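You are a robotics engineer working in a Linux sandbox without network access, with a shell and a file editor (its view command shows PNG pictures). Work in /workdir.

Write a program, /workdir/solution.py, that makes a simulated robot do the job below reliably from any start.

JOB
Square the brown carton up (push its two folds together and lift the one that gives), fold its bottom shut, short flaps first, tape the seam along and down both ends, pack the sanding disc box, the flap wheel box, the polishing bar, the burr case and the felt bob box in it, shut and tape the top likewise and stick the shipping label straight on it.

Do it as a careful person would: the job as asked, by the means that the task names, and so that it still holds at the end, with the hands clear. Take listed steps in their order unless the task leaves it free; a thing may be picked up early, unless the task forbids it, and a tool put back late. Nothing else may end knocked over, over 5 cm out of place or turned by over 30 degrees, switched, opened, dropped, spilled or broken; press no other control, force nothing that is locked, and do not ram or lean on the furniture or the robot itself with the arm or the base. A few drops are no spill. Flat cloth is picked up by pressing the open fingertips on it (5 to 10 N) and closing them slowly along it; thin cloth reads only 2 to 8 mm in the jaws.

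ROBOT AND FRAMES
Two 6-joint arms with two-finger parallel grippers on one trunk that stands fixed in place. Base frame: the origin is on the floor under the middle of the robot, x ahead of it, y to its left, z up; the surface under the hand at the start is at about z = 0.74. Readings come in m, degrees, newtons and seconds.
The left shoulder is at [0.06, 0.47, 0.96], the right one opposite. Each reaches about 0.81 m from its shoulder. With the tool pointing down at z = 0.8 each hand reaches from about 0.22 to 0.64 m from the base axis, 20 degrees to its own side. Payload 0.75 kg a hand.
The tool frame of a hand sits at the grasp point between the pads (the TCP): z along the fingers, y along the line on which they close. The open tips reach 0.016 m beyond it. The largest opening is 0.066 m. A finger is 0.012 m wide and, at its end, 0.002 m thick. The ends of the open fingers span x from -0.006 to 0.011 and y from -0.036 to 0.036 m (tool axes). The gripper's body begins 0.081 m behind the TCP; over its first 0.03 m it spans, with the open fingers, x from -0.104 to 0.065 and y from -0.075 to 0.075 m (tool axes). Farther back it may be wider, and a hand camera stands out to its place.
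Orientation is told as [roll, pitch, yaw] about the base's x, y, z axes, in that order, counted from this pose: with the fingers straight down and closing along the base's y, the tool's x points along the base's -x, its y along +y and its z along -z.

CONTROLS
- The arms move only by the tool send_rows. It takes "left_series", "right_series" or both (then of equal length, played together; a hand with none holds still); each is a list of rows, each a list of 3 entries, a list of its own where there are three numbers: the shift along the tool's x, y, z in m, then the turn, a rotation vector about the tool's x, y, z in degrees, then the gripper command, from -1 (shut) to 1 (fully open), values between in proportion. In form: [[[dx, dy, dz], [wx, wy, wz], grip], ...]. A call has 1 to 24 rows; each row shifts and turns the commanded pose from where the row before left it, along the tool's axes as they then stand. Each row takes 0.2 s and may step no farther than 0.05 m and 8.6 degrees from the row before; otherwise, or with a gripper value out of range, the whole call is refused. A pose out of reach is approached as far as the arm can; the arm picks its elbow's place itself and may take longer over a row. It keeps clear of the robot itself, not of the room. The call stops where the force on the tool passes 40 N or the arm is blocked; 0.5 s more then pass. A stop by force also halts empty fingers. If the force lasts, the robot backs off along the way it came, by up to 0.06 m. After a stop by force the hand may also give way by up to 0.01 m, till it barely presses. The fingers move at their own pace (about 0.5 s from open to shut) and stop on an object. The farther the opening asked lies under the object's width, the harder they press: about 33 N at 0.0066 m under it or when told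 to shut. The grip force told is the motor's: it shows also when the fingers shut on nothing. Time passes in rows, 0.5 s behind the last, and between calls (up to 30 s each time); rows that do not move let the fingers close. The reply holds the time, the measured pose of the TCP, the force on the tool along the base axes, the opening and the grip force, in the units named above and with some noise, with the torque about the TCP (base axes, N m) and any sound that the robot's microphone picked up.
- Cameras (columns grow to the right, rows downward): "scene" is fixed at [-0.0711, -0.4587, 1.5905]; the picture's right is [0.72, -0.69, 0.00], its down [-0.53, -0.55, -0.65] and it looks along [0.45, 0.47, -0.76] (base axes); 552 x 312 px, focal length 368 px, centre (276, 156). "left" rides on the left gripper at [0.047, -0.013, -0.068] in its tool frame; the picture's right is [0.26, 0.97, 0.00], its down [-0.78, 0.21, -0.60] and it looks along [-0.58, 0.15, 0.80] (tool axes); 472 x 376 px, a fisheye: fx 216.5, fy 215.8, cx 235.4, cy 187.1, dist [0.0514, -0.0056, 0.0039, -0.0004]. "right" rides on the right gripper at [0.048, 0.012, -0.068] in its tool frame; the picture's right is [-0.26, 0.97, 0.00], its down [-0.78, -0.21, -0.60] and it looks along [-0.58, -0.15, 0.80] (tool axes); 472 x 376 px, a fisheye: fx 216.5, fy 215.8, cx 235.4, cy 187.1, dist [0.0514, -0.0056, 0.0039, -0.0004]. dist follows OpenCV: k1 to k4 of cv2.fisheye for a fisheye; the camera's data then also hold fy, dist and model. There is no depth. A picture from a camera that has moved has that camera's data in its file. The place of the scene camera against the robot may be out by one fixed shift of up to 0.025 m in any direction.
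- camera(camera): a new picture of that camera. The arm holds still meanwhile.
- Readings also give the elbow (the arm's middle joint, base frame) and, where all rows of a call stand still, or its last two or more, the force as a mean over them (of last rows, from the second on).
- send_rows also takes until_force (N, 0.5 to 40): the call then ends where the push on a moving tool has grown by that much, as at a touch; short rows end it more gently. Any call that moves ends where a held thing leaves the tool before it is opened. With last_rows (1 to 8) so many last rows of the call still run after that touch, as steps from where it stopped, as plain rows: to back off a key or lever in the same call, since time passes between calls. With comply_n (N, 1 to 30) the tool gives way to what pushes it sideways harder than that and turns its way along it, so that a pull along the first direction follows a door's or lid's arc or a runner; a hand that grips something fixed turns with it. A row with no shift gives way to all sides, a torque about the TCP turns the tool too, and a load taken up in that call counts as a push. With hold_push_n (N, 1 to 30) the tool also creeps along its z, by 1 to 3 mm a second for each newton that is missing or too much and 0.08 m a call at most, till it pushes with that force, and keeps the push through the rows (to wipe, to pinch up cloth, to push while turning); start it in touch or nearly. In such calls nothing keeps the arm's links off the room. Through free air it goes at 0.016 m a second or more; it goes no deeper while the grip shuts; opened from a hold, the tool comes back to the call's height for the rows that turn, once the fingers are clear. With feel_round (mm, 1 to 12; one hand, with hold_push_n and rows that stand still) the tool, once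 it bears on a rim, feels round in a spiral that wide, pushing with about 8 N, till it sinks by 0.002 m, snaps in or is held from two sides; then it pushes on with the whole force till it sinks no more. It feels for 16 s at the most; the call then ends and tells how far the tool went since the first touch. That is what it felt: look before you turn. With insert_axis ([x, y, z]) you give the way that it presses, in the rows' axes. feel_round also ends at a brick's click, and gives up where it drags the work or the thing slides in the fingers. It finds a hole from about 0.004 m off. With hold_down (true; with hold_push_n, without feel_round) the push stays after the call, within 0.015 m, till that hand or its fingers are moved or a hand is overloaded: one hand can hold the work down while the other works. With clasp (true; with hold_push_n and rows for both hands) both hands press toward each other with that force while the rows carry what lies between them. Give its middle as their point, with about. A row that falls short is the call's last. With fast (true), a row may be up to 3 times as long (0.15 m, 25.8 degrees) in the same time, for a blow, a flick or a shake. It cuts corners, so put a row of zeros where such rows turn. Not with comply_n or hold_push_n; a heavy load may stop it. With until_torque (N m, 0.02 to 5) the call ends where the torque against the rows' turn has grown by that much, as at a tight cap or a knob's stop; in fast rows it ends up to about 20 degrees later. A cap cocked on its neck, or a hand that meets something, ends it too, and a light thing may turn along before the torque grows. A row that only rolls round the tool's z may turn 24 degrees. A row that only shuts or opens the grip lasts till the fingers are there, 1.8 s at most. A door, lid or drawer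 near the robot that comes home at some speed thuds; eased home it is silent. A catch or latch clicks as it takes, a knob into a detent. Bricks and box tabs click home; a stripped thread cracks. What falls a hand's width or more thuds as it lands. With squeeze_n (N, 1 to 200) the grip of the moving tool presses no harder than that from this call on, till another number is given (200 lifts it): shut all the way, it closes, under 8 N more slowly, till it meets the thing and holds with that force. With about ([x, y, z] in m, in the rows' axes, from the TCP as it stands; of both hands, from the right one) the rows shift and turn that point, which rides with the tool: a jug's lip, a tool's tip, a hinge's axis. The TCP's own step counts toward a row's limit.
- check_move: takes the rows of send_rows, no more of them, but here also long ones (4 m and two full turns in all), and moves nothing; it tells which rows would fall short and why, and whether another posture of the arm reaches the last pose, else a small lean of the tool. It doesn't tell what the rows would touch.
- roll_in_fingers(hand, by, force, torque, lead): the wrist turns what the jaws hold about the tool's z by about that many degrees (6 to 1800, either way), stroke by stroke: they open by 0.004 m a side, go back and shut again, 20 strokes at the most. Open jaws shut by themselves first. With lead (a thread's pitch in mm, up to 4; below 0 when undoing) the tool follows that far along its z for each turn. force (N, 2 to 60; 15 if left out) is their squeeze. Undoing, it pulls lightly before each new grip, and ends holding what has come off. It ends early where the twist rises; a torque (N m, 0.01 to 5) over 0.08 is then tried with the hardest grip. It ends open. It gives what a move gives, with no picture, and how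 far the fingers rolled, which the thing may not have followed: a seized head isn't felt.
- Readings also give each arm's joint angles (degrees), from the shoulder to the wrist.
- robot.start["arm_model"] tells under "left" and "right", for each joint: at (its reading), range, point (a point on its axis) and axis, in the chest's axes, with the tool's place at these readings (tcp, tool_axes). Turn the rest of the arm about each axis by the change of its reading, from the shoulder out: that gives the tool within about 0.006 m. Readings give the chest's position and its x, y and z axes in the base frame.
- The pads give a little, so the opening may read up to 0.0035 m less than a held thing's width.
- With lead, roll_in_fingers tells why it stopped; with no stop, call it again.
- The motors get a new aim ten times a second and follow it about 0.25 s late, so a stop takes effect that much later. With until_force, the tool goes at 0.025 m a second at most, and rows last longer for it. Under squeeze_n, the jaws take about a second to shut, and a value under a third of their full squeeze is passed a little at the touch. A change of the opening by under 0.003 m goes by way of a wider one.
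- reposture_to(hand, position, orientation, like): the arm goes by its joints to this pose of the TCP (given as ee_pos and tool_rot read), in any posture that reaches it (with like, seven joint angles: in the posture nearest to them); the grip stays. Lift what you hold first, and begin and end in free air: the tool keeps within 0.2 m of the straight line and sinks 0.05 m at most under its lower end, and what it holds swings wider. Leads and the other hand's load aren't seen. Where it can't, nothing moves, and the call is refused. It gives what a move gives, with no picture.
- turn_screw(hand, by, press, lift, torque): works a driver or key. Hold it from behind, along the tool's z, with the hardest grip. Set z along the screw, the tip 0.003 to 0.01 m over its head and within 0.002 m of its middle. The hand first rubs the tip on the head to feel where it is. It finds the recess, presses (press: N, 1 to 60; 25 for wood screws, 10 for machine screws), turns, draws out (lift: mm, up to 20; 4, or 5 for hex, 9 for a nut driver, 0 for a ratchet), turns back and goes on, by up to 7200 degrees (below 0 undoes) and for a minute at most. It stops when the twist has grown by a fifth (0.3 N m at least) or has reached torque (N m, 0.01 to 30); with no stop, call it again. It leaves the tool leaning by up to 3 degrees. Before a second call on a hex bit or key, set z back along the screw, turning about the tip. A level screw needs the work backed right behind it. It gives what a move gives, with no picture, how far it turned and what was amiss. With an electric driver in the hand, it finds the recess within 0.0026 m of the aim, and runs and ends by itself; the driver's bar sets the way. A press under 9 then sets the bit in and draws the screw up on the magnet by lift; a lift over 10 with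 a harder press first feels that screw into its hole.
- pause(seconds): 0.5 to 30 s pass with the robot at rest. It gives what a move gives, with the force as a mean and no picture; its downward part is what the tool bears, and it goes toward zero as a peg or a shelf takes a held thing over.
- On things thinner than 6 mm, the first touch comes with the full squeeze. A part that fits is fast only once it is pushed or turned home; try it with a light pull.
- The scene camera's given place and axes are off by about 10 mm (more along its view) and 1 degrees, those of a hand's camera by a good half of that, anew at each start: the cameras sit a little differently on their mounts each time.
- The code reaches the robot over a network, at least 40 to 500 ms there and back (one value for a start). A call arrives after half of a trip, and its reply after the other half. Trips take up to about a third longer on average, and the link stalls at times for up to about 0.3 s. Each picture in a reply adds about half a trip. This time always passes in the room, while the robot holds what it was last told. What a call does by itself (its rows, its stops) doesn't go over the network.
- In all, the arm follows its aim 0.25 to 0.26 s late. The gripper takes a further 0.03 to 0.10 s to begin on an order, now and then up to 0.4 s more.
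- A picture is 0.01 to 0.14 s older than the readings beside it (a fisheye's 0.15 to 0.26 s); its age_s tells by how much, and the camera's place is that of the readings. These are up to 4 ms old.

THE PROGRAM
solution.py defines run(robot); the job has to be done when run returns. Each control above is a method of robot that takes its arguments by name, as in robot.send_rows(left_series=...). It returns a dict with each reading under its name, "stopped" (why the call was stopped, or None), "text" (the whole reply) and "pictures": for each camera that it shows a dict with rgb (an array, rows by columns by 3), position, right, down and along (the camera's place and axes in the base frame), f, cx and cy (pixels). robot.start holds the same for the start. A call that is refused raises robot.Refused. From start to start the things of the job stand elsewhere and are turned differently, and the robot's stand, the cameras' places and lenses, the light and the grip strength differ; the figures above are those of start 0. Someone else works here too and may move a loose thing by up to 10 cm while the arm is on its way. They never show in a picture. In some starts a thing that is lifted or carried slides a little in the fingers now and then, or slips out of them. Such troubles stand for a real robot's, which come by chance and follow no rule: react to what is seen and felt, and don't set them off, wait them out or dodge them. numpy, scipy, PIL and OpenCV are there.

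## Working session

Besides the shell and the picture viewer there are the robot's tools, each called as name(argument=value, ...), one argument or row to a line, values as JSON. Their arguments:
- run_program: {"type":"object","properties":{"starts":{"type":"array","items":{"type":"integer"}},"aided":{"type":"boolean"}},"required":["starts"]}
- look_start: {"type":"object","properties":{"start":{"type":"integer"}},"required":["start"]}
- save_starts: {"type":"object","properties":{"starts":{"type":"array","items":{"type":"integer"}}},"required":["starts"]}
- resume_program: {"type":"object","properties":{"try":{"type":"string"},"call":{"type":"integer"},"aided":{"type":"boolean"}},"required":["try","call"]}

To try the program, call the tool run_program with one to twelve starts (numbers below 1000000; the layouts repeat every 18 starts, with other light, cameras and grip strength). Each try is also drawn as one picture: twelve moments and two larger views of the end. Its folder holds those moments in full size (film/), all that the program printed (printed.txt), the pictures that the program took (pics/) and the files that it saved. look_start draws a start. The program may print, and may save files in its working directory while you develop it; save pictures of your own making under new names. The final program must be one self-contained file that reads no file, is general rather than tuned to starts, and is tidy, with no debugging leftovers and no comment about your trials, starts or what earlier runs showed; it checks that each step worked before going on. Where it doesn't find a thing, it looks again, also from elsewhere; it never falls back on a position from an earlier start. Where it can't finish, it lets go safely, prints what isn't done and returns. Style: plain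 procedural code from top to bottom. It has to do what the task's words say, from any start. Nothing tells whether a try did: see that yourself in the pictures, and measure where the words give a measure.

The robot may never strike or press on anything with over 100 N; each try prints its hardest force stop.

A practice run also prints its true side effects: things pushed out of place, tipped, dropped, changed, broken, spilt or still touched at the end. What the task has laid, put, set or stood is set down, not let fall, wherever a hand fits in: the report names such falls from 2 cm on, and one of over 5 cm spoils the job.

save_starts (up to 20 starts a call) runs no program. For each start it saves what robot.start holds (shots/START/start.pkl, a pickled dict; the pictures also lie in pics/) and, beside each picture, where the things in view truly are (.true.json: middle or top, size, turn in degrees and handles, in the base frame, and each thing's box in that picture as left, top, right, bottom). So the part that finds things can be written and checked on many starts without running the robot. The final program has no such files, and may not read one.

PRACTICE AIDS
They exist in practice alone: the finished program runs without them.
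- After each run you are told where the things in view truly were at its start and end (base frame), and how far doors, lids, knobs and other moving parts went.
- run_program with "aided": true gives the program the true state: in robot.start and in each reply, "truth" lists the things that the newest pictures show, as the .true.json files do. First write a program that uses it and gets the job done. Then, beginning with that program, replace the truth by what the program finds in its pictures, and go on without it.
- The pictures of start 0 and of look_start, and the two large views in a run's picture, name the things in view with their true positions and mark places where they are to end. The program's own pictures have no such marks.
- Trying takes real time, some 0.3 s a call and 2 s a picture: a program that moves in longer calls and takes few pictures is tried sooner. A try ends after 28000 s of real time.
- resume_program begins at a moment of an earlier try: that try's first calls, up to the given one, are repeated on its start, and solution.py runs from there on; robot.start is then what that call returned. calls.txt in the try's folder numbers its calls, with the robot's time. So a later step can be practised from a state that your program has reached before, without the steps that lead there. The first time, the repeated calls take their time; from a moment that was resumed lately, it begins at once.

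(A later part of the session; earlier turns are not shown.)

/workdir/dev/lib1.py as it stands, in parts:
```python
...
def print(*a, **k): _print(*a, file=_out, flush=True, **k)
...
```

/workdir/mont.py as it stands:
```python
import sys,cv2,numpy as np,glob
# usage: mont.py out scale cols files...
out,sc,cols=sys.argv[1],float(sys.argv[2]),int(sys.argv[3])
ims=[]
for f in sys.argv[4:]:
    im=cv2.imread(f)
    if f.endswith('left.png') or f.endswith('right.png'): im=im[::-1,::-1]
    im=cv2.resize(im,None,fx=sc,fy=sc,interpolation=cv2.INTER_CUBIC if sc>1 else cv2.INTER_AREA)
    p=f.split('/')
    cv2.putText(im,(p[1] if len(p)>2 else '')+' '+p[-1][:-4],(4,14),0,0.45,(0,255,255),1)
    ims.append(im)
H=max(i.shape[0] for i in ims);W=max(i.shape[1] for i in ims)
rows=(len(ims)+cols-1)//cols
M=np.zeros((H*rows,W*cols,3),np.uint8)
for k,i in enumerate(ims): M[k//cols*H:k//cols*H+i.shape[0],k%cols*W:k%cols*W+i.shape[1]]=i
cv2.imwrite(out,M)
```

```bash
cd /workdir && cat dev/lib1.py && cat dev/lib2.py
```

```text
import math, pickle, time
import numpy as np, cv2
from scipy.spatial.transform import Rotation as Rot
np.set_printoptions(precision=4, suppress=True, linewidth=200)
DOWN = np.diag([-1.0, 1.0, -1.0])
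SH = {'left': np.array([0.06, 0.47, 0.96]), 'right': np.array([0.06, -0.47, 0.96])}
EX, EY, UP = np.eye(3)
def V(*a): return np.array(a, float)
def unit(v): v = np.asarray(v, float); return v / np.linalg.norm(v)
def rot(axis, deg): return Rot.from_rotvec(unit(axis) * math.radians(deg)).as_matrix()
def dirn(az, el=0): return rot(UP, az) @ rot(EY, -el) @ EX
def frame(z, x=None, y=None):
    z = unit(z)
    if y is not None:
        y = unit(np.asarray(y, float) - z * np.dot(y, z)); x = np.cross(y, z)
    else:
        x = unit(np.asarray(x, float) - z * np.dot(x, z)); y = np.cross(z, x)
    return np.column_stack([x, y, z])
SIGN = {'left': V(-1, 1, 1, -1, 1, -1), 'right': np.ones(6)}
QLO = V(-170, -100, 20, -172, -102, -172); QHI = V(170, 68, 172, 172, 123, 172)
class S:
    dq = {'left': V(-0.34, -0.4, -0.11, -1.32, 1.37, -4.6), 'right': V(-0.65, -0.56, -0.67, 3.13, -0.32, -2.3)}
    base = {'left': V(8.6, 1.8, -0.3) / 1e3, 'right': V(-2.1, -5.5, -7.7) / 1e3}
def fk0(h, q):
    A = rot(UP, q[0]); e = SH[h] + A @ rot(EY, q[1] + 11.23) @ UP * 0.3059; F = A @ rot(EY, q[1] + q[2]); w = e + F[:, 2] * 0.3
    R = F @ rot(UP, q[3]) @ rot(EY, q[4]) @ rot(UP, q[5]); return w + R[:, 2] * 0.1997, R
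def fk(h, q):
    p, R = fk0(h, q + S.dq[h]); return p + S.base[h], R
def ik0(h, p, R):
    w = p - 0.1997 * R[:, 2] - SH[h]
    az = math.atan2(w[1], w[0]); d = np.linalg.norm(w); a, b = 0.3059, 0.3
    if d > a + b: return []
    bend = math.acos((d * d - a * a - b * b) / (2 * a * b))
    up = math.atan2(math.hypot(w[0], w[1]), w[2]) - math.atan2(b * math.sin(bend), a + b * math.cos(bend))
    F = rot(UP, math.degrees(az)) @ rot(EY, math.degrees(up + bend))
    e = Rot.from_matrix(F.T @ R).as_euler('ZYZ', degrees=True)
    arm = [math.degrees(az), math.degrees(up) - 11.23, math.degrees(bend) + 11.23]
    return [np.r_[arm, e], np.r_[arm, (V(e[0] + 180, -e[1], e[2] + 180) + 180) % 360 - 180]]
def ik(h, p, R, near=None, branch=None):
    near = S.q[h] if near is None else near
    qs = [q - S.dq[h] for q in ik0(h, V(*p) - S.base[h], R)]
    if not qs: raise RuntimeError('out of reach %s %s' % (h, p))
    q = qs[branch] if branch is not None else min(qs, key=lambda q: np.abs((q - near + 180) % 360 - 180).sum())
    if (q < QLO).any() or (q > QHI).any(): raise RuntimeError('limit %s %s %s' % (h, p, q))
    return q
def read_q(h, r=None):
    r = r or S.last
    q = np.delete(r[h + '_joint angles'], 2) * SIGN[h]
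    return q
def pose(h): return fk(h, read_q(h))
LAG = {'left': V(0.2, 0.85, 0.45, 0.1, 0.1, 0.1), 'right': V(0.2, 1.2, 0.55, 0.1, 0.1, 0.1)}
def init(robot):
    S.robot = robot; S.last = robot.start; S.log = []; S.truth = {}
    if 'left_ee_pos' not in S.last: S.last = robot.pause(seconds=0.5)
    S.q = {h: read_q(h) for h in SH}; S.u = dict(S.q); S.dir = {h: np.zeros(6) for h in SH}
    S.grip = {h: 1.0 if S.last[h + '_grip_width'] > 0.06 else -1.0 for h in SH}
    S.push = {h: np.zeros(3) for h in SH}
    S.at = {h: np.zeros(3) for h in SH}; S.load = {h: np.zeros(4) for h in SH}; S.gun = {}
    if 'RESUME' in globals():
        for k, v in RESUME.items(): setattr(S, k, {h: np.array(a) for h, a in v.items()})
def rows_for(h, us):
    p, R = fk0(h, S.u[h]); out = []
    for q in us:
        n, N = fk0(h, q)
        out.append([(R.T @ (n - p)).tolist(), Rot.from_matrix(R.T @ N).as_rotvec(degrees=True).tolist(), float(S.grip[h])])
        p, R = n, N
    return out
def line(a, b, n):
    w = Rot.from_matrix(a[1].T @ b[1]).as_rotvec()
    return [(a[0] + (b[0] - a[0]) * t, a[1] @ Rot.from_rotvec(w * t).as_matrix()) for t in np.arange(1, n + 1) / n]
def nsteps(a, b, step, turn=8.0):
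    return max(1, math.ceil(np.linalg.norm(b[0] - a[0]) / step), math.ceil(np.degrees(Rot.from_matrix(a[1].T @ b[1]).magnitude()) / turn))
STIFF = V(160, 140, 180, 45, 100, 15)
def lean1(h, q, F, at):
    if not F.any(): return np.zeros(6)
    P = np.array([p + R @ at for p, R in (fk0(h, q + d) for d in np.eye(7, 6) * 0.01)])
    return np.degrees((P[:6] - P[6]) / math.radians(0.01) @ F / STIFF)
def lean(h, q, F): return lean1(h, q, F, S.at[h]) + lean1(h, q, UP * S.load[h][3], S.load[h][:3])
def playq(paths, push={}, **kw):
    us = {h: [S.u[h]] for h in paths}
    F0 = dict(S.push); S.push.update({h: V(*f) for h, f in push.items()})
    for k in range(max(len(p) for p in paths.values())):
        aim = {}
        for h, p in paths.items():
            S.dir[h] = np.clip(S.dir[h] + (p[k] - S.q[h]) / 0.15, -1, 1); S.q[h] = p[k]
            aim[h] = p[k] + LAG[h] * S.dir[h] + lean(h, p[k], F0[h] + (S.push[h] - F0[h]) * (k + 1) / len(p))
        n = max(nsteps(fk0(h, us[h][-1]), fk0(h, aim[h]), 0.049, 8.4) for h in paths)
        for h in paths: us[h] += list(np.linspace(us[h][-1], aim[h], n + 1)[1:])
    for i in range(1, len(next(iter(us.values()))), 24):
        args = {h + '_series': rows_for(h, p[i:i + 24]) for h, p in us.items()}
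        S.last = r = S.robot.send_rows(**args, **kw)
        for h, p in us.items(): S.u[h] = p[i:i + 24][-1]
        S.log.append(('rows', {h: list(p[i - 1:i + 24]) for h, p in us.items()}, dict(r, state={k: {h: np.array(a).tolist() for h, a in getattr(S, k).items()} for k in ('q', 'u', 'dir', 'grip', 'push', 'at', 'load', 'gun')})))
        extra = [l for l in r['text'].split('\n') if not l.startswith(('t:', 'left_', 'right_', 'chest', 'left joints', 'right joints', 'stops so far'))]
        if extra: print('   >>', r['t'], extra)
        if 'out of reach' in r['text']: raise RuntimeError('short')
        if r['stopped']:
            for h in SH: S.q[h] = S.u[h] = read_q(h); S.dir[h] = np.zeros(6); S.push[h] = np.zeros(3)
            return r
    return r
_out = open('out.txt', 'w')
_print = print
def print(*a, **k): _print(*a, file=_out, flush=True, **k)
def solve(h, poses):
    q = S.q[h]; out = []
    for p, R in poses:
        q = ik(h, p, R, q); out.append(q)
    return out
def play(paths, **kw): return playq({h: solve(h, p) for h, p in paths.items()}, **kw)
def cmd(h): return fk(h, S.q[h])
def move(step=0.03, turn=8.0, **kw):
    goals = {h: kw.pop(h) for h in SH if h in kw}
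    goals = {h: (np.array(g[0], float) if g[0] is not None else cmd(h)[0], g[1] if g[1] is not None else cmd(h)[1]) for h, g in goals.items()}
    n = max(nsteps(cmd(h), g, step, turn) for h, g in goals.items())
    return play({h: line(cmd(h), g, n) for h, g in goals.items()}, **kw)
def shift(h, d, **kw): return move(**{h: (cmd(h)[0] + V(*d), None)}, **kw)
def jmove(step=0.045, **goals):
    goals = {h: g if len(g) == 6 else ik(h, g[0], g[1], branch=g[2] if len(g) > 2 else 0) for h, g in goals.items()}
    n = 1
    for h, g in goals.items():
        P = [fk0(h, q) for q in np.linspace(S.q[h], g, 21)]
        n = max([n] + [nsteps(a, b, step / 20, 8 / 20) for a, b in zip(P, P[1:])] + [math.ceil(np.abs(g - S.q[h]).max() / 12)])
    return playq({h: np.linspace(S.q[h], g, n + 1)[1:] for h, g in goals.items()})
def grip(n=1, **kw):
    g = {h: kw.pop(h) for h in SH if h in kw}
    S.grip.update(g); return playq({h: [S.q[h]] * n for h in g}, **kw)
def show(h, tag=''):
    r = S.last; p, R = pose(h); c = cmd(h)
    print(tag, h[0], 't', r['t'], 'p', p, 'e', np.round((p - c[0]) * 1000, 1), 'r', np.round(Rot.from_matrix(R @ c[1].T).as_rotvec(degrees=True), 1), 'F', r.get(h + '_mean force', r[h + '_ft_force']), 'w', r[h + '_grip_width'], r[h + '_grasp_force'], 'q', np.round(read_q(h)).astype(int))
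def snap(c, tag=''):
    r = S.robot.camera(camera=c); S.log.append((tag, c, r)); S.truth = {t['name']: t for t in r.get('truth', [])}; return r
def carton(tag=''):
    print(tag, ' '.join('%s=%.0f' % (''.join(w[0] for w in n.split()[2:]), t['now']) for n, t in sorted(S.truth.items()) if 'now' in t and abs(t['now']) > 1.5 and n[13:] not in ('back wall',)), [(t.get('centre', t.get('top')), t['yaw'], t.get('tilt')) for n, t in S.truth.items() if n in ('brown carton', 'brown carton inside')][:1])
def dump(): pickle.dump(S.log, open('log.pkl', 'wb'))
def run(robot):
    init(robot)
    try: main()
    except Exception:
        import traceback; print(traceback.format_exc())
    dump()
def tip(p, R, x=0.0, y=0.0): return V(*p) - R @ V(x, y, 0.016), R
def T(): S.truth = {t['name']: t for t in S.last['truth']}; return S.truth
def brief(tag=''):
    r = S.last; T()
    print(r['t'], *['%s e%s F%s' % (h[0], np.round((pose(h)[0] - cmd(h)[0]) * 1000).astype(int), np.round(r[h + '_ft_force']).astype(int)) for h in SH], end=' ')
    carton(tag)
def sind(a): return math.sin(math.radians(a))
def cosd(a): return math.cos(math.radians(a))
def tbox():
    t = T(); w = t['brown carton back wall']; a = unit(w['axis']); d = V(*w['pivot']) - w['centre']; d = unit(d - a * (a @ d))
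    u = rot(a, 0.91) @ d; n = np.cross(a, u); th = 180 - w['now']
    return V(*w['centre']) - 0.00175 * n - 0.075 * (cosd(th) * u + sind(th) * n), u, a, th
def look():
    snap('scene'); S.last = S.robot.pause(seconds=0.5)
def wait(s): S.last = S.robot.pause(seconds=s)
def pick(h, poses):
    best = None; errs = []
    for b in (0, 1):
        try:
            q0 = q = ik(h, *poses[0], branch=b); Q = [q]
            for A, B in zip(poses, poses[1:]):
                for p, R in line(A, B, nsteps(A, B, 0.03)): q = ik(h, p, R, q); Q.append(q)
        except RuntimeError as e:
            errs.append(str(e)); continue
        if len(Q) > 1 and np.abs(np.diff(Q, axis=0)).max() > 90: errs.append('wrap'); continue
        cost = b
        if best is None or cost < best[0]: best = cost, q0, np.min(Q, 0), np.max(Q, 0)
    if best is None: raise RuntimeError(errs)
    if 'MOCK' in globals(): print('pick', h, S.q[h].round(), best[1].round(), best[2].round(), best[3].round())
    return best[1]
def grid(xs, ys, zs): return [(x, y, z) for x in xs for y in ys for z in zs]
HAND = np.array(grid([-4, 8], [-35, 0, 35], [16]) + grid([-20, 18], [-50, 50], [-25]) + grid([-35, 15], [-75, -25, 25, 75], [-77, -105])
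                + grid([-104, -70], [-21, 21], [-83, -128]) + grid([60], [-28, 28], [-68, -90]) + grid([-35, 35], [-35, 35], [-140, -185, -230])) / 1000
S.box = None
S.carried = {h: np.zeros((0, 3)) for h in SH}
def spin(axis, deg):
    c, s = np.cos(np.radians(deg)), np.sin(np.radians(deg)); R = np.zeros(np.shape(deg) + (3, 3)); i, j = (axis + 1) % 3, (axis + 2) % 3
    R[..., axis, axis], R[..., i, i], R[..., j, j], R[..., j, i], R[..., i, j] = 1, c, c, s, -s
    return R
def body(h, Q):
    Q = np.atleast_2d(Q) + S.dq[h]; A = spin(2, Q[:, 0]); F = A @ spin(1, Q[:, 1] + Q[:, 2])
    elbow = SH[h] + S.base[h] + 0.3059 * (A @ spin(1, Q[:, 1] + 11.23))[:, :, 2]; wrist = elbow + 0.3 * F[:, :, 2]
    R = F @ spin(2, Q[:, 3]) @ spin(1, Q[:, 4]) @ spin(2, Q[:, 5])
    hand = wrist[:, None] + (np.vstack([HAND, S.carried[h]]) + 0.1997 * UP) @ R.transpose(0, 2, 1)
    return np.concatenate([hand, np.linspace(wrist, elbow, 7, axis=1) - 0.03 * UP], axis=1)
def clearance(Q):
    B = {h: body(h, Q.get(h, S.q[h])) for h in SH}; P = np.concatenate([B[h] for h in Q], axis=1)
    d = [P[..., 2].min(1) - 0.82, np.maximum(0.63 - P[..., 0], P[..., 2] - 1.01).min(1), np.maximum(P[..., 0] - 0.2, P[..., 2] - 0.87).min(1)]
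    a, b = B['left'], B['right']
    d.append(np.sqrt(((a * a).sum(2)[:, :, None] + (b * b).sum(2)[:, None] - 2 * a @ b.transpose(0, 2, 1)).min((1, 2))) - 0.04)
    if S.box is not None: d += [(np.abs((B[h] - S.box[0]) @ S.box[1]) - S.box[2]).max(2).min(1) for h in Q]
    return np.stack(d, 1)
def travel(**goals):
    hs = list(goals); a, b = np.array([S.q[h] for h in hs]), np.array([goals[h] for h in hs])
    def lack(way):
        Q = np.concatenate([np.linspace(p, q, 12) for p, q in zip([a] + way, way + [b])])
        c = clearance({h: Q[:, i] for i, h in enumerate(hs)})
        gone = np.r_[0, np.abs(np.diff(Q, axis=0)).max((1, 2)).cumsum()][:, None] * 0.0007
        return max(0, (np.minimum(0.02, np.minimum(c[0] + gone, c[-1] + gone[-1] - gone) - 0.004) - c).max())
    rng = np.random.default_rng(0); best = lack([]), []
    for k in range(600):
        if best[0] == 0: break
        ts = [rng.uniform(0.2, 0.8)] if k % 2 else [rng.uniform(0, 0.3), rng.uniform(0.7, 1)]
        way = [np.clip(a + (b - a) * t + (rng.normal(size=a.shape) * [12, 10, 14, 8, 10, 5] - [0, 22, 0, 0, 0, 0]) * min(1.6, 0.4 + k / 100), [-120, -60, 30, -170, -100, -170], QHI) for t in ts]
        best = min(best, (lack(way), way), key=lambda w: w[0])
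    if 'MOCK' in globals() or best[0] > 0: print('travel', len(best[1]), k, round(best[0], 3))
    paths = {h: [] for h in hs}
    for p, q in zip([a] + best[1], best[1] + [b]):
        n = max(jsteps(h, p[i], q[i]) for i, h in enumerate(hs))
        for i, h in enumerate(hs): paths[h] += list(np.linspace(p[i], q[i], n + 1)[1:])
    return playq(paths)
def jsteps(h, p, q, step=0.045):
    P = [fk0(h, k) for k in np.linspace(p, q, 11)]
    return max([nsteps(a, b, step / 10, 8 / 10) for a, b in zip(P, P[1:])] + [math.ceil(np.abs(q - p).max() / 12)])
def approach(*stages): return travel(**{h: pick(h, [s[h] for s in stages if h in s]) for h in stages[0]})
SIDE = {'left': -1, 'right': 1}
def turn90(c, u, ext0, to, way=1, lift=0.0):
    """ext0: (lo, hi) extents along v and UP about c."""
    v = np.cross(UP, u)
    def hands(c, psi, gap):
        out = {}
        for h, s in SIDE.items():
            lean_ = rot(-u, psi) @ UP
            R = frame(-s * u * cosd(42) - lean_ * sind(42), x=-lean_)
            out[h] = tip(c + s * u * (0.1135 + gap), R, -0.0035)
        return out
    S.grip.update(left=0.6, right=0.6); S.box = c, np.column_stack([u, v, UP]), V(0.114, max(np.abs(ext0[0])), ext0[1][1])
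    approach(hands(c + UP * 0.10, -45 * way, 0.035), hands(c, -45 * way, 0), hands(c + UP * 0.07, 0, 0), hands(c + UP * 0.04, 45 * way, 0))
    move(**hands(c, -45 * way, 0.02)); 
    move(**hands(c, -45 * way, 0.0), step=0.005)
    move(**hands(c, -45 * way, -0.002), step=0.001, push={h: -s * u * 4 for h, s in SIDE.items()}); brief('clasp')
    corners = np.array([v * a + UP * b for a in ext0[0] for b in ext0[1]])
    path = []
    for k in np.linspace(0, 1, 16):
        low = (corners @ rot(-u, 90 * way * k).T)[:, 2].min()
        p = c + (to - c) * k; p[2] = c[2] + ext0[1][0] - low + 0.012
        path.append(hands(p, (90 * k - 45) * way, -0.002))
    play({h: [p[h] for p in path[:8]] for h in SH}); brief('half'); snap('scene')
    play({h: [p[h] for p in path[8:]] for h in SH}); brief('turned'); print(tbox())
    p = p - UP * 0.013
    move(**hands(p, 45 * way, -0.002), step=0.004); brief('down')
    move(**hands(p, 45 * way, 0.005), step=0.002, push={h: 0 * u for h in SH})
    move(**hands(p + UP * 0.01, 45 * way, 0.035), step=0.01); brief('free'); print(tbox())
def azim(d): return math.degrees(math.atan2(d[1], d[0]))
def slide(c, yaw, to, yaw1, top):
    def hands(c, yaw, gap):
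        out = {}; u = dirn(yaw)
        for h, s in SIDE.items():
            lean_ = rot(-u, -25 if s > 0 else 0) @ UP
            out[h] = tip(c + s * u * (0.1135 + gap), frame(-s * u * cosd(55) - lean_ * sind(55), x=-lean_), -0.0035)
        return out
    S.grip.update(left=0.6, right=0.6); S.box = c, rot(UP, yaw), V(0.114, 0.079, top)
    approach(hands(c + UP * 0.05, yaw, 0.035), hands(c, yaw, 0), hands(to, yaw1, 0))
    move(**hands(c, yaw, 0.02)); move(**hands(c, yaw, 0.0), step=0.005)
    move(**hands(c, yaw, -0.002), step=0.001, push={h: -s * dirn(yaw) * 4 for h, s in SIDE.items()})
    path = [hands(c + (to - c) * k + UP * 0.008, yaw + (yaw1 - yaw) * k, -0.002) for k in np.linspace(0, 1, 10)]
    play({h: [p[h] for p in path] for h in SH}, push={h: -s * dirn(yaw1) * 4 for h, s in SIDE.items()})
    move(**hands(to, yaw1, -0.002), step=0.004)
    move(**hands(to, yaw1, 0.005), step=0.002, push={h: np.zeros(3) for h in SH})
    move(**hands(to + UP * 0.06, yaw1, 0.04), step=0.015); brief('slid'); S.box = to, rot(UP, yaw1), V(0.114, 0.079, top)
GRASP = V(-0.192, 0.0335, -0.006), frame(V(0, 0, -1), x=EX)
def held(p, G): return V(*p) + G @ S.gun.get('p', GRASP[0]), G @ S.gun.get('R', GRASP[1])
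def gun_axes(s, lead): x = -UP * cosd(lead) - s * sind(lead); z = np.cross(UP, s); return np.column_stack([x, np.cross(z, x), z])
def lookat(h, target, frm):
    z = unit(V(*target) - frm); R = frame(z, x=-UP) @ rot(EY, 36)
    return V(*frm) - R @ V(0.047, 0, -0.068), R
def gunt(tag='', use=False):
    g = T().get('red tape gun'); p, R = pose('right')
    if 'MOCK' in globals(): c, d = V(0.043, -0.017, 0.032), V(0.093 * cosd(47), -0.017, 0.093 * sind(47))
    elif not g: return
    else: c = R.T @ (g['centre'] - p); d = R.T @ (V(*g['centre']) - g['handles'][0])
    tilt = math.degrees(math.atan2(d[2], d[0])); M = frame(V(sind(tilt), 0, -cosd(tilt)), y=-EY); t = V(-0.143, 0.0505, 0) - M @ c
    if use: S.gun = dict(p=t, R=M); S.at['right'] = -M.T @ t; S.load['right'] = np.r_[M.T @ (V(-0.12, 0.05, 0) - t), 4.5]
    if 'MOCK' not in globals(): print(S.last['t'], tag, 'tilt %.1f swing %.1f' % (tilt, math.degrees(math.asin(unit(d)[1])) + 10.4), t.round(3), S.last['right_grip_width'], 'e', np.round((p - cmd('right')[0]) * 1000), 'F', S.last['right_ft_force'])
```

```bash
cd /workdir && cat dev/e6.py dev/e8.py dev/e12.py; cat b.py dry.py o.sh
```

```text
def main():
    c = {t['name']: t for t in S.robot.start['truth']}['brown carton']
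    u = dirn(c['yaw']); v = np.cross(UP, u); o = V(*c['centre'][:2], 0.742) - 0.11 * u
    def L(a, z, t): R = frame(u * math.sin(math.radians(t)) - UP * math.cos(math.radians(t)), x=v); return tip(o + a * u + z * UP, R)
    def Rr(a, z, t, finger=1):
        R = frame(-u * math.sin(math.radians(t)) - UP * math.cos(math.radians(t)), x=-v); return tip(o + a * u + z * UP, R, 0, -0.033 * finger)
    S.grip['left'] = -1
    jmove(left=L(-0.012, 0.09, 28), right=Rr(0.382, 0.09, 15))
    move(left=L(-0.012, 0.012, 28), right=Rr(0.382, 0.012, 15))
    move(left=L(-0.012, 0.0, 28), right=Rr(0.382, 0.003, 15), step=0.003); brief()
    move(right=Rr(0.358, 0.003, 15), step=0.004); brief()
    move(left=L(-0.012, 0.0, 28), right=Rr(0.356, 0.003, 15), step=0.0005, push={'left': 14 * u, 'right': -14 * u}); brief()
    def arc(a, r=0.15): return 0.22 + r * math.cos(math.radians(a)), r * math.sin(math.radians(a))
    for a, f, t in [(4, 14, 15), (7, 14, 15), (12, 10, 15), (20, 6, 15), (35, 3, 15), (60, 2, 15)]:
        x, z = arc(a)
        move(left=L(-0.012, 0.0, 28), right=Rr(x - 0.012, z - 0.002, t), step=0.002 + a / 5000, push={'left': f * u, 'right': -f * u}); brief(a)
    snap('scene'); snap('right')
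    if T()['brown carton back wall']['now'] > 160: return
    move(left=L(-0.012, 0.006, 34), step=0.003); brief()
    s = 0.10
    for a, tl, dz in [(65, 38, 0.003), (85, 46, 0.006), (98, 50, 0.01)]:
        x, z = arc(a)
        move(left=L(s, 0.008, tl), right=Rr(x + s, z - dz, 15), step=0.012); brief(a)
    move(right=Rr(x + s, z - 0.016, 10), step=0.003); brief()
    snap('scene')
    move(left=L(s - 0.09, 0.04, 50)); brief()
    move(left=L(-0.12, 0.14, 40)); brief()
    x0 = x + s - 0.065 - arc(98)[0]
    for a in [110, 120, 110, 98, 110, 130, 120, 110, 98, 120, 140, 130, 120, 110, 98]:
        x, z = arc(a)
        move(right=Rr(x + x0, z - 0.003, 0, -1), step=0.012, push={'right': 0 * u}); brief(a)
        if a == 140: snap('scene')
    shift('right', [0, 0, 0.03], step=0.005); brief()
    S.last = S.robot.pause(seconds=3); brief()
    snap('scene')
def main():
    look(); c, u, a, th = tbox(); print(c, u, a, th)
    shift('right', [0, -0.1, 0.02])
    u = unit(u * [1, 1, 0])
    turn90(c, u, [(-0.124, 0.124), (-0.0785, 0.0785)], V(0.37, 0.03, 0))
    look(); c, u, a, th = tbox(); u = unit(u * [1, 1, 0]); v = np.cross(UP, u)
    def hands(b, el, r=0.047, off=0.0035):
        out = {}
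        for h, s in SIDE.items():
            R = frame(-s * u * cosd(el) - UP * sind(el), x=-UP)
            out[h] = tip(c + UP * (0.044 + r * cosd(b) + off * sind(b)) + s * u * (0.11 - r * sind(b) + off * cosd(b)), R, -0.0035 if b < el else 0.0085)
        return out
    move(**hands(-35, 30))
    def go(*bs):
        path = [hands(b, min(55, 30 + max(b, 0) * 0.3)) for b in bs]
        play({h: [p[h] for p in path] for h in SH}); brief(bs[-1])
    go(*range(-30, 46, 5)); go(*range(50, 91, 5)); go(95, 100, 105); go(110, 115, 120); go(125, 130, 135)
    snap('scene'); snap('right')
    go(*range(130, 39, -10)); look(); brief()
    go(*range(50, 136, 5)); wait(10); go(*range(130, 39, -10))
    go(*range(50, 136, 5)); wait(20); go(*range(130, 39, -10))
    snap('scene'); snap('right'); snap('left')
def boxnow(c0=None, yaw=None):
    look(); c, u, a, th = tbox()
    if 'MOCK' in globals() and yaw: c, u = c0, dirn(yaw)
    u = unit(u * [1, 1, 0]); print(c, azim(u), th); return c, u, np.cross(UP, u)
def fails(name, least): return 'MOCK' not in globals() and T()['brown carton ' + name]['now'] < least
def long_flaps(c, u, v):
    def flap(s, b, r, off=0.0025): return c + UP * (0.0485 + r * cosd(b) + off * sind(b)) + s * v * (0.075 - r * sind(b) + off * cosd(b))
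    def along(s, el, roll): return rot(u, -roll) @ frame(-s * u * cosd(el) - UP * sind(el), x=-UP)
    def near(b, up=0.0):
        low = c[2] + 0.037
        p = flap(-1, b, 0.05) + 0.066 * u; roll = math.degrees(math.asin(min(1, (p[2] - low) / 0.066)))
        if b < 48:
            roll = np.interp(b, [0, 40], [35, 47]); p = flap(-1, b, 0.075) + 0.066 * u
            p -= (p[2] - low - 0.066 * sind(roll)) / cosd(roll) * (v * sind(roll) + UP * cosd(roll))
        return tip(p + UP * up, along(1, 50, roll), 0.0085, 0.033)
    def held_down(roll, y): return tip(flap(-1, 90, 0.05) + 0.066 * u, along(1, 50, roll), 0.0085, y)
    def short(back, out=0.0): return tip(c - (0.068 + back) * u + (0.0785 + out) * v + UP * (0.040 + back), along(-1, 42, 0), 0.0085, 0.0165)
    def far(b): return tip(flap(1, b, 0.05) - 0.06 * u, along(-1, 50, 25 - b / 6), 0.0085)
    S.grip.update(left=0, right=1)
    approach(dict(left=short(0.055, 0.014), right=(near(-7)[0] - 0.08 * near(-7)[1][:, 2], near(-7)[1])), dict(left=short(0), right=near(0)), dict(right=near(90)))
    move(left=short(0.02, 0.012), right=near(-7), step=0.015); move(left=short(0), right=near(-1), step=0.005); brief(); snap('right')
    for bs in [(4, 8, 12, 16, 20), (24, 28, 32), (36, 40, 45)]:
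        play({'right': [near(b) for b in bs]}, push={'right': 4 * v - 2 * UP, 'left': -3 * v}); brief(bs[-1])
    snap('scene')
    play({'right': [near(b) for b in range(50, 91, 5)]}, push={'right': -6 * UP, 'left': 0 * v}); brief(90)
    if fails('front bottom flap', 65): raise RuntimeError('jam')
    move(left=short(0.06, 0.014), right=held_down(-12, 0.033), step=0.012); brief()
    S.grip.update(left=-1, right=-1)
    move(right=held_down(-12, 0), step=0.011, push={'right': -9 * UP}); brief()
    move(left=(cmd('left')[0] + v * 0.04, None)); move(left=far(-25))
    for bs in [range(-20, 31, 5), range(35, 61, 5), range(65, 91, 5)]:
        play({'left': [far(b) for b in bs]}, push={'left': -5 * (v * cosd(bs[-1]) + UP * sind(bs[-1]))}); brief(bs[-1])
    wait(8); snap('scene')
    move(**{h: (cmd(h)[0] + UP * 0.07 - s * v * 0.03, None) for h, s in SIDE.items()}, step=0.01, push={h: np.zeros(3) for h in SH}); brief()
def main():
    c, u, v = boxnow(); C = V(0.345, -0.008, c[2]), -28
    move(**{h: (cmd(h)[0] + s * u * 0.07 + UP * 0.01, None) for h, s in SIDE.items()})
    long_flaps(c, u, v)
    c, u, v = boxnow()
    slide(c, azim(u), *C, 0.11)
    c, u, v = boxnow(*C)
    S.grip.update(left=1, right=1)
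    R = frame(u * sind(40) - UP * cosd(40), x=-u)
    roller = V(0.514, -0.2655, 0.770); G = np.eye(3)
    approach(dict(left=tip(c - 0.07 * u + UP * 0.15, R, 0.0085), right=held(roller + UP * 0.1, G)), dict(right=held(roller, G)))
    move(left=tip(c - 0.07 * u + UP * 0.052, R, 0.0085), step=0.007, push={'left': -8 * UP}); brief('hold')
    if 'MOCK' not in globals() and T()['brown carton back bottom flap']['now'] < 80: return
    move(right=held(roller, G), step=0.015); grip(right=-1, n=3, squeeze_n=16); look(); gunt()
    move(right=held(roller + UP * 0.1 + EX * 0.025, G), step=0.01); gunt()
    move(right=held(roller + UP * 0.19 + EX * 0.06, G), step=0.01); gunt(); grip(right=-1, n=3, squeeze_n=200); gunt(use=True)
    def at(a, z, lead): return held(c + u * a + UP * z - 0.005 * v, gun_axes(-u, lead))
    move(right=(V(0.38, -0.2, 1.05), None))
    move(right=at(0.16, 0.02, 0)); gunt(use=True)
    move(right=at(0.135, 0.0, -6), step=0.01); gunt()
    move(right=at(0.1255, 0.0, -6), step=0.002, push={'right': -3 * u}); gunt(); brief()
    move(right=at(0.1255, 0.048, -3), step=0.005); gunt()
    play({'right': [at(0.1135 + 0.012 * cosd(k), 0.050 + 0.012 * sind(k), -3 + k * 10 / 90) for k in range(15, 91, 15)]}, push={'right': -4 * UP}); gunt()
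    move(right=at(0.04, 0.062, 7), step=0.006); gunt(); brief(); snap('left'); snap('scene')
    move(left=(cmd('left')[0] + UP * 0.02, None), step=0.004, push={'left': 0 * u}); brief('left up')
    move(left=(cmd('left')[0] + UP * 0.02 - u * 0.06, None))
    jmove(left=pick('left', [lookat('left', c - u * 0.11 + UP * 0.02, c - u * 0.2 + v * 0.2 + UP * 0.06)])); brief(); snap('left')
    move(right=at(-0.11, 0.062, 40), step=0.006); gunt(); brief(); snap('left'); snap('scene')
    play({'right': [at(-0.1135 - 0.012 * sind(k), 0.050 + 0.012 * cosd(k), 40 + k * 12 / 90) for k in range(15, 91, 15)]}, push={'right': 2 * u}); gunt(); brief()
    move(right=at(-0.1255, -0.01, 52), step=0.005); gunt(); brief(); snap('left')
    for k in (1, 2, 3, 4):
        move(right=at(-0.1255 - 0.003 * k, -0.01 - 0.002 * k, 52 - 8 * k), step=0.01); gunt(); brief(); snap('left')
#!/usr/bin/env python3
# b.py parts... [@run:call]  -> solution.py
import sys,glob,pickle
src=''
for a in sys.argv[1:]:
    if a.startswith('@'):
        run,call=a[1:].split(':'); d=glob.glob('runs/%03d_*'%int(run))[0]
        t=[float(l.split()[1]) for l in open(d+'/calls.txt') if l.split()[0]==call][0]
        L=pickle.load(open(d+'/log.pkl','rb'))
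        c=[r for k,_,r in L if 'state' in r and r['t']<=t+0.051]
        print('resume state at',c[-1]['t'],'for',t,d)
        src+='\nRESUME = %r\n'%(c[-1]['state'],)
    else: src+=open('dev/%s.py'%a).read()+'\n'
open('solution.py','w').write(src)
compile(src,'s','exec')
#!/usr/bin/env python3
# dry.py run[:call] : run solution.py on a perfect kinematic mock (truth frozen at that moment)
import sys,glob,pickle,os,numpy as np
run,_,call=sys.argv[1].partition(':'); d=glob.glob('runs/%03d_*'%int(run))[0]
L=pickle.load(open(d+'/log.pkl','rb'))
st=pickle.load(open('shots/%d/start.pkl'%(int(d.split('start')[1])%18),'rb'))
if call:
    t=[float(l.split()[1]) for l in open(d+'/calls.txt') if l.split()[0]==call][0]
    st=dict(st,**[r for k,_,r in L if 'state' in r and r['t']<=t+0.051][-1])
else: st['truth']=[r for k,_,r in L if 'truth' in r][0]['truth']
src=open('solution.py').read(); os.chdir('/tmp')
G={'MOCK':1}; exec(compile(src,'/workdir/solution.py','exec'),G)
class R:
    start=st; t=0
    class Refused(Exception): pass
    def rep(s):
        r=dict(st,stopped=None,text='t:',t=round(s.t,1))
        for h in('left','right'):
            if hasattr(G['S'],'q'): r[h+'_joint angles']=np.insert(G['S'].q[h]*G['SIGN'][h],2,0)
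        return r
    def send_rows(s,**k): s.t+=.9+.2*len(k.get('left_series') or k.get('right_series')); return s.rep()
    def pause(s,seconds): s.t+=seconds; return s.rep()
    def camera(s,**k): return s.rep()
G['brief']=lambda *a:None
G['run'](R()); print(open('/tmp/out.txt').read()[-3000:], 'time',G['S'].last['t'])
#!/bin/bash
date +%T; R=$(ls -d runs/* | tail -1); cat $R/out.txt; tail -1 $R/calls.txt; ./last.sh ${1:-1.0} ${2:-3} ${3:-1} ${4:-100}
```

View /workdir/start0/pics/000_scene.png

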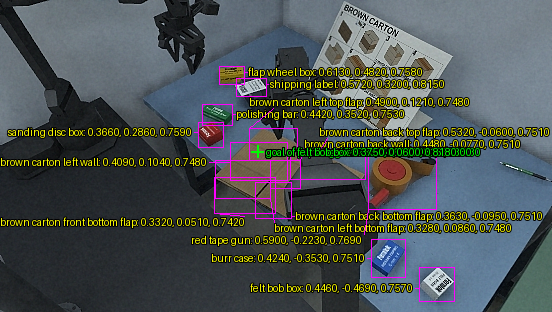

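```bash
cd /workdir && python3 -c "
import json,glob
t=json.load(open(sorted(glob.glob('shots/13/pics/*scene.true.json'))[0]))
for x in (t if isinstance(t,list) else t.get('things',t)): print(x)
"; ls runs/026_start13 runs/026_start13/pics; cat runs/026_start13/out.txt; cat last.sh; cat dev/map.py
```

```text
{'name': 'brown carton', 'centre': [0.345, 0.15, 0.742], 'size': [0.22, 0.096, 0.004], 'yaw': -90.0, 'tilt': 0, 'foot_top_z': [0.74, 0.743]}
{'name': 'sanding disc box', 'centre': [0.244, 0.519, 0.759], 'size': [0.056, 0.056, 0.038], 'yaw': 133.0, 'tilt': 0, 'foot_top_z': [0.74, 0.778], 'box': [168, 109, 186, 126]}
{'name': 'brown carton inside', 'top': [0.303, 0.15, 0.818], 'size': [0.208, 0.138], 'yaw': -90.0}
{'name': 'flap wheel box', 'centre': [0.354, 0.532, 0.758], 'size': [0.09, 0.046, 0.036], 'yaw': -36.0, 'tilt': 0, 'foot_top_z': [0.74, 0.776], 'box': [185, 94, 210, 111]}
{'name': 'polishing bar', 'centre': [0.556, 0.234, 0.753], 'size': [0.1, 0.036, 0.026], 'yaw': 130.0, 'tilt': 0, 'foot_top_z': [0.74, 0.766], 'box': [275, 107, 302, 119]}
{'name': 'burr case', 'centre': [0.271, -0.387, 0.751], 'size': [0.08, 0.045, 0.022], 'yaw': 114.0, 'tilt': 0, 'foot_top_z': [0.74, 0.762], 'box': [379, 250, 400, 273]}
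{'name': 'felt bob box', 'centre': [0.384, -0.366, 0.757], 'size': [0.054, 0.044, 0.034], 'yaw': -19.0, 'tilt': 0, 'foot_top_z': [0.74, 0.774], 'box': [386, 218, 412, 242]}
{'name': 'shipping label', 'centre': [0.473, 0.395, 0.815], 'size': [0.06, 0.09, 0.0], 'yaw': -90.0, 'tilt': 0, 'foot_top_z': [0.814, 0.816], 'box': [230, 83, 257, 101]}
{'name': 'brown carton back wall', 'centre': [0.345, 0.0, 0.751], 'moves': 'turns', 'axis': [-1.0, 0.0, 0.0], 'pivot': [0.345, -0.11, 0.749], 'now': 178.0, 'shut_open': [90.0, 0.0], 'box': [265, 151, 333, 202]}
{'name': 'brown carton back top flap', 'centre': [0.431, 0.0, 0.751], 'handles': [[0.461, 0.0, 0.751]], 'moves': 'turns', 'axis': [0.0, 1.0, 0.0], 'pivot': [0.393, 0.0, 0.751], 'now': 0.0, 'shut_open': [90.0, 0.0], 'box': [284, 140, 338, 184]}
{'name': 'brown carton back bottom flap', 'centre': [0.259, 0.0, 0.751], 'handles': [[0.229, -0.036, 0.751]], 'moves': 'turns', 'axis': [0.0, -1.0, 0.0], 'pivot': [0.297, 0.0, 0.751], 'now': 0.0, 'shut_open': [90.0, 0.0], 'box': [249, 166, 313, 215]}
{'name': 'brown carton front top flap', 'centre': [0.431, 0.15, 0.742], 'handles': [[0.461, 0.15, 0.742]], 'moves': 'turns', 'axis': [0.0, -1.0, 0.0], 'pivot': [0.393, 0.15, 0.742], 'now': 0.0, 'shut_open': [90.0, 0.0]}
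{'name': 'brown carton left wall', 'centre': [0.345, 0.185, 0.748], 'moves': 'turns', 'axis': [-1.0, 0.0, 0.0], 'pivot': [0.345, 0.11, 0.749], 'now': 2.0, 'shut_open': [90.0, 0.0], 'box': [236, 133, 283, 166]}
{'name': 'brown carton front bottom flap', 'centre': [0.259, 0.15, 0.742], 'handles': [[0.229, 0.186, 0.742]], 'moves': 'turns', 'axis': [0.0, 1.0, 0.0], 'pivot': [0.297, 0.15, 0.742], 'now': 0.0, 'shut_open': [90.0, 0.0]}
{'name': 'brown carton left top flap', 'centre': [0.428, 0.185, 0.748], 'handles': [[0.457, 0.185, 0.748]], 'moves': 'turns', 'axis': [0.0, 1.0, -0.03], 'pivot': [0.389, 0.185, 0.748], 'now': 0.0, 'shut_open': [90.0, 0.0], 'box': [254, 123, 296, 151]}
{'name': 'red tape gun', 'centre': [0.363, -0.215, 0.769], 'size': [0.307, 0.125, 0.058], 'yaw': 0.0, 'tilt': 0, 'foot_top_z': [0.74, 0.798], 'handles': [[0.27, -0.232, 0.769]], 'box': [325, 178, 399, 240]}
runs/026_start13:
calls.txt
film
film.png
log.pkl
out.txt
pics
printed.txt
solution.py

runs/026_start13/pics:
107_left.json
107_left.png
108_scene.json
108_scene.png
116_right.json
116_right.png
120_scene.json
120_scene.png
[0.3633 0.0302 0.864 ] -91.17256527973089 89.5
199.2 l e[ 0  0 -3] F[ 2 -1  4] r e[ 0  0 -1] F[-5 -3  0]  lbf=106 lw=88 rbf=81 rw=88 [([0.286, 0.032, 0.864], -91.0, 90)]
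201.4 l e[ 3  2 -4] F[6 0 4] r e[-3  1  0] F[-10  -5  11] 20 btf=2 fbf=11 lbf=106 lw=87 rbf=83 rw=87 [([0.29, 0.032, 0.864], -89.0, 90)]
202.9 l e[ 6  4 -4] F[7 3 5] r e[-6  2  6] F[-13  -7  16] 32 btf=5 fbf=15 lbf=106 lw=87 rbf=84 rw=87 [([0.295, 0.032, 0.864], -88.0, 90)]
204.3 l e[ 6  5 -4] F[6 2 6] r e[-4  4 10] F[-10  -4  16] 45 btf=5 fbf=26 lbf=107 lw=87 rbf=86 rw=87 [([0.296, 0.032, 0.864], -88.0, 90)]
207.3 l e[ 1  1 -5] F[2 0 4] r e[-5  0  4] F[ 2  4 10] 90 fbf=77 lbf=107 lw=87 rbf=95 rw=87 [([0.291, 0.028, 0.864], -87.0, 90)]
Traceback (most recent call last):
  File "solution.py", line 137, in run
    try: main()
         ~~~~^^
  File "solution.py", line 312, in main
    long_flaps(c, u, v)
    ~~~~~~~~~~^^^^^^^^^
  File "solution.py", line 300, in long_flaps
    if fails('front bottom flap', 80): raise RuntimeError('jam')
                                       ^^^^^^^^^^^^^^^^^^^^^^^^^
RuntimeError: jam

#!/bin/bash
# last.sh scale cols [first] [count] : montage of last run's pictures
R=$(ls -d runs/* | tail -1); F=$(ls $R/pics/*.png | grep -v /000_ | tail -n +${3:-1} | head -${4:-100}); python3 mont.py view/a.png $1 $2 $F; echo $R
import json,pickle,numpy as np,cv2,sys
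sys.path.insert(0,'dev')
ims=[]
S=400
for s in range(18):
    st=pickle.load(open(f'shots/{s}/start.pkl','rb'))
    c=st['pictures']['scene']
    ys=0.7-np.arange(500)/S; xs=0.95-np.arange(330)/S
    X,Y=np.meshgrid(xs,ys,indexing='ij')
    P=np.stack([X,Y,X*0+0.74],-1)-np.array(c['position'])
    d=P@np.array(c['along'])
    u=c['cx']+c['f']*(P@np.array(c['right']))/d; v=c['cy']+c['f']*(P@np.array(c['down']))/d
    im=cv2.remap(np.ascontiguousarray(c['rgb'][...,::-1]),u.astype('f4'),v.astype('f4'),cv2.INTER_LINEAR)
    T={}
    for k in('scene','left','right'):
        try:
            for t in json.load(open(f'shots/{s}/pics/000_{k}.true.json'))['things']: T[t['name']]=t
        except Exception: pass
    px=lambda p:(int((0.7-p[1])*S),int((0.95-p[0])*S))
    for n,t in T.items():
        if 'size' in t and 'centre' in t:
            a=np.radians(t['yaw']);ex=np.array([np.cos(a),np.sin(a)]);ey=np.array([-ex[1],ex[0]]);c0=np.array(t['centre'][:2]);sx,sy=t['size'][:2]
            if n=='brown carton': c0=c0+ex*0.075;sx,sy=0.37,0.248
            cv2.polylines(im,[np.array([px(c0+ex*i*sx/2+ey*j*sy/2) for i,j in((1,1),(1,-1),(-1,-1),(-1,1))])],True,(0,255,255),1)
    for x in(0.2,0.4,0.6,0.8):
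        for y in(-0.4,-0.2,0,0.2,0.4,0.6): cv2.drawMarker(im,px((x,y)),(255,255,255) if (x,y)!=(0.4,0) else (0,0,255),0,6)
    cv2.circle(im,px((0.06,-0.47)),int(0.57*S),(255,0,255),1)
    cv2.putText(im,str(s),(4,16),0,0.6,(0,255,0),2)
    ims.append(im)
cv2.imwrite('view/a.png',np.vstack([np.hstack(ims[i:i+3]) for i in range(0,18,3)]))
```

```bash
cd /workdir && cut -c1-200 runs/016_start13/out.txt | tail -22; echo ----; cut -c1-200 runs/017_start13/out.txt | tail -22; echo ---; cut -c1-200 runs/018_start13/out.txt | head -24; grep -n "go(" runs/016_start13/solution.py runs/017_start13/solution.py; sed -n 70,90p runs/017_start13/calls.txt | cut -c1-100
```

```text
[0.3401 0.0524 0.8183] [ 0.02   -0.9998 -0.0023] [-0.9998 -0.02    0.    ] 92.9
103.3 l e[ 3  3 -1] F[-5 18  7] r e[ 3 -1  0] F[ -4 -19   8] clasp lw=91 rw=91 [([0.344, 0.052, 0.742], -89.0, 0)]
Traceback (most recent call last):
  File "solution.py", line 134, in run
    try: main()
         ~~~~^^
  File "solution.py", line 187, in main
    turn90(c, u, [(-0.124, 0.124), (-0.0785, 0.0785)], V(0.37, 0.03, 0))
    ~~~~~~^^^^^^^^^^^^^^^^^^^^^^^^^^^^^^^^^^^^^^^^^^^^^^^^^^^^^^^^^^^^^^
  File "solution.py", line 176, in turn90
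    play({h: [p[h] for p in path[:8]] for h in SH}); brief('half'); snap('scene')
    ~~~~^^^^^^^^^^^^^^^^^^^^^^^^^^^^^^^^^^^^^^^^^^^
  File "solution.py", line 106, in play
    def play(paths, **kw): return playq({h: solve(h, p) for h, p in paths.items()}, **kw)
                                            ~~~~~^^^^^^
  File "solution.py", line 104, in solve
    q = ik(h, p, R, q); out.append(q)
  File "solution.py", line 44, in ik
    if (q < QLO).any() or (q > QHI).any(): raise RuntimeError('limit %s %s %s' % (h, p, q))
                                           ^^^^^^^^^^^^^^^^^^^^^^^^^^^^^^^^^^^^^^^^^^^^^^^^
RuntimeError: limit left [0.3399 0.1725 0.872 ] [ -35.8797    8.7281  140.6723 -123.7124   28.3767 -172.765 ]

----
[0.3401 0.0524 0.8183] [ 0.02   -0.9998 -0.0023] [-0.9998 -0.02    0.    ] 92.9
105.9 l e[ 2  1 -2] F[-4 12  6] r e[ 1 -2  0] F[ -2 -12   3] clasp lw=90 rw=90 [([0.342, 0.052, 0.742], -89.0, 0)]
108.4 l e[ 1  1 -3] F[-5  5  0] r e[1 0 0] F[-4 -5  0] half lw=92 rw=92 [([0.298, 0.041, 0.835], -91.0, 48)]
111.3 l e[ 0  0 -3] F[-5  7  2] r e[ 1  0 -2] F[-6 -6  1] turned lw=94 rw=94 [([0.288, 0.028, 0.867], -91.0, 90)]
(array([0.3643, 0.0313, 0.8661]), array([-0.0114, -0.9997,  0.02  ]), array([0.    , 0.02  , 0.9998]), 93.5)
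112.9 l e[2 1 0] F[-3  6  4] r e[3 0 4] F[ 0 -7  6] down lw=92 rw=92 [([0.289, 0.03, 0.864], -91.0, 90)]
116.1 l e[-1  1 -6] F[ 5 -3 -3] r e[-1  0 -3] F[ 5  3 -3] free lw=92 rw=92 [([0.289, 0.03, 0.864], -91.0, 90)]
(array([0.3653, 0.0319, 0.864 ]), array([-0.0114, -0.9999,  0.    ]), array([0., 0., 1.]), 92.3)
124.0 l e[ 3  5 -6] F[-4 10  0] r e[ 4 -5 -2] F[ -4 -10   1] 45 lbf=39 lw=90 rbf=44 rw=90 [([0.293, 0.028, 0.864], -90.0, 90)]
126.6 l e[ 1  2 -1] F[1 2 6] r e[ 2 -3  2] F[2 0 6] 90 lbf=91 lw=90 rbf=85 rw=90 [([0.291, 0.026, 0.864], -90.0, 90)]
128.0 l e[1 0 4] F[ 1  4 11] r e[ 0 -1  3] F[ 3 -2 10] 105 lbf=100 lw=91 rbf=98 rw=91 [([0.291, 0.026, 0.864], -90.0, 90)]
129.4 l e[ 4 -4 16] F[ 1  3 27] r e[ 3  2 14] F[ 4 -1 23] 120 lbf=100 lw=91 rbf=99 rw=91 [([0.291, 0.026, 0.864], -90.0, 90)]
130.8 l e[ 2 -3  4] F[ 1 -4  5] r e[ 1  8 23] F[ 3  5 26] 135 bbf=-5 fbf=8 lbf=132 lw=90 rbf=101 rw=90 [([0.281, 0.026, 0.863], -90.0, 90)]
134.5 l e[ 0 -1 -6] F[ 5 -2 -1] r e[-1 -1 -3] F[ 5  3 -2] 40 lbf=73 lw=90 rbf=57 rw=90 [([0.286, 0.029, 0.864], -91.0, 90)]
136.2 l e[ 0  0 -5] F[ 4 -3  0] r e[-1 -2 -2] F[4 4 0]  lbf=73 lw=90 rbf=57 rw=90 [([0.286, 0.029, 0.864], -91.0, 90)]
140.7 l e[-1 -3  0] F[ 2 -5  8] r e[-2  1  1] F[1 3 4] 135 lbf=134 lw=90 rbf=128 rw=90 [([0.286, 0.03, 0.864], -91.0, 90)]
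154.5 l e[ 1  1 -5] F[ 5 -4 -1] r e[-1 -1 -2] F[ 5  4 -1] 40 lbf=81 lw=90 rbf=79 rw=90 [([0.286, 0.031, 0.864], -91.0, 90)]
158.9 l e[ 0 -3  1] F[ 2 -4  8] r e[-2  1  1] F[0 2 4] 135 lbf=134 lw=90 rbf=128 rw=90 [([0.286, 0.03, 0.864], -91.0, 90)]
182.5 l e[ 3  1 -6] F[ 6 -3 -1] r e[-2 -2 -1] F[ 5  5 -1] 40 lbf=81 lw=90 rbf=81 rw=90 [([0.286, 0.032, 0.864], -91.0, 90)]
---
205.2 l e[ 0  1 -4] F[ 3 -4  0] r e[ 0  1 -5] F[ 1  1 -3] slid lbf=81 lw=89 rbf=81 rw=89 [([0.335, -0.031, 0.864], -45.0, 90)]
[0.3899 0.0226 0.864 ] -45.19881212775993 89.3
travel 2 -0.019 [0.02 0.02 0.02 0.02]
216.5 l e[  7   7 -11] F[ 8 -1  0] r e[-2  0  0] F[-6 -7  2] 15 bbf=7 fbf=9 lbf=81 lw=88 rbf=81 rw=88 [([0.336, -0.028, 0.864], -45.0, 90)]
217.9 l e[15 14 -8] F[10  6  4] r e[ 0 -2  3] F[ -9 -12   5] 30 bbf=14 btf=2 fbf=19 lbf=82 lw=90 rbf=81 rw=90 [([0.34, -0.028, 0.864], -46.0, 90)]
219.9 l e[45 39  5] F[12 22 12] r e[-1 -3  9] F[-15 -23  10] 60 bbf=19 btf=16 fbf=22 ftf=-3 lbf=82 lw=90 rbf=82 rw=90 [([0.356, -0.013, 0.864], -46.0, 91)]
223.2 l e[16  9  6] F[ 7  5 10] r e[-1  0  4] F[-5 -7  5] 92 bbf=78 fbf=83 ftf=13 lbf=89 lw=89 rbf=89 rw=89 [([0.334, -0.034, 0.862], -44.0, 89)]
237.4 l e[ 1  2 -7] F[-5  3  0] r e[-2 -1  0] F[ 2  5 -1] -10 bbf=51 fbf=48 ftf=2 lbf=87 lw=90 rbf=87 rw=90 [([0.333, -0.037, 0.864], -44.0, 90)]
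239.1 l e[ 1  2 -6] F[-4  2 -1] r e[-2 -1  0] F[ 3  5 -2]  bbf=51 fbf=48 ftf=2 lbf=87 lw=90 rbf=87 rw=90 [([0.333, -0.037, 0.864], -44.0, 90)]
[0.3857 0.0198 0.864 ] -44.089999999999996 90.1
travel 1 -0.006 [0.02 0.02 0.02 0.02]
250.0 l e[ 0  2 -3] F[-4  5 20] r e[-2 -2 -3] F[0 0 1] hold bbf=90 fbf=90 lbf=90 lw=90 rbf=90 [([0.334, -0.036, 0.864], -44.0, 90)]
   >> 253.2 ["right hand out of reach, approached as far as the arm can: row 7 (row 7: the arm would meet the robot's body; short by 0.013 m and 0.0 degrees)"]
 gun off [ 0.     0.001 -0.012] 0.0218 [0.15, -0.01, -0.01]
 gun off [-0.     0.001 -0.025] 0.0219 [0.03, 0.24, 0.05]
 r t 259.1 p [ 0.3132 -0.2315  0.8267] e [2.2 0.5 9.7] r [ 0.1 -0.1 -0.1] F [0.7, 0.4, -7.8] w 0.0219 23.8 q [  53   10  130  -33   33 -101]
 gun off [-0.011  0.001 -0.045] 0.0218 [0.02, 0.17, 0.03]
 gun off [-0.011  0.001 -0.045] 0.0218 [0.01, 0.12, 0.1]
runs/016_start13/solution.py:196:    def go(*bs):
runs/016_start13/solution.py:199:    go(*range(-30, 46, 5)); go(*range(50, 91, 5)); go(95, 100, 105); go(110, 115, 120); go(125, 130, 135)
runs/016_start13/solution.py:201:    go(*range(130, 39, -10)); look(); brief()
runs/016_start13/solution.py:202:    go(*range(50, 136, 5)); wait(10); go(*range(130, 39, -10))
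runs/016_start13/solution.py:203:    go(*range(50, 136, 5)); wait(20); go(*range(130, 39, -10))
runs/017_start13/solution.py:237:    def go(*bs):
runs/017_start13/solution.py:240:    go(*range(-30, 46, 5)); go(*range(50, 91, 5)); go(95, 100, 105); go(110, 115, 120); go(125, 130, 135)
runs/017_start13/solution.py:242:    go(*range(130, 39, -10)); look(); brief()
runs/017_start13/solution.py:243:    go(*range(50, 136, 5)); wait(10); go(*range(130, 39, -10))
runs/017_start13/solution.py:244:    go(*range(50, 136, 5)); wait(20); go(*range(130, 39, -10))
70 136.2 s pause
71 140.7 s send_rows
72 151.4 s pause
73 154.5 s send_rows
74 158.9 s send_rows
75 179.7 s pause
76 182.5 s send_rows
77 182.9 s camera
78 183.3 s camera
79 183.8 s camera
```

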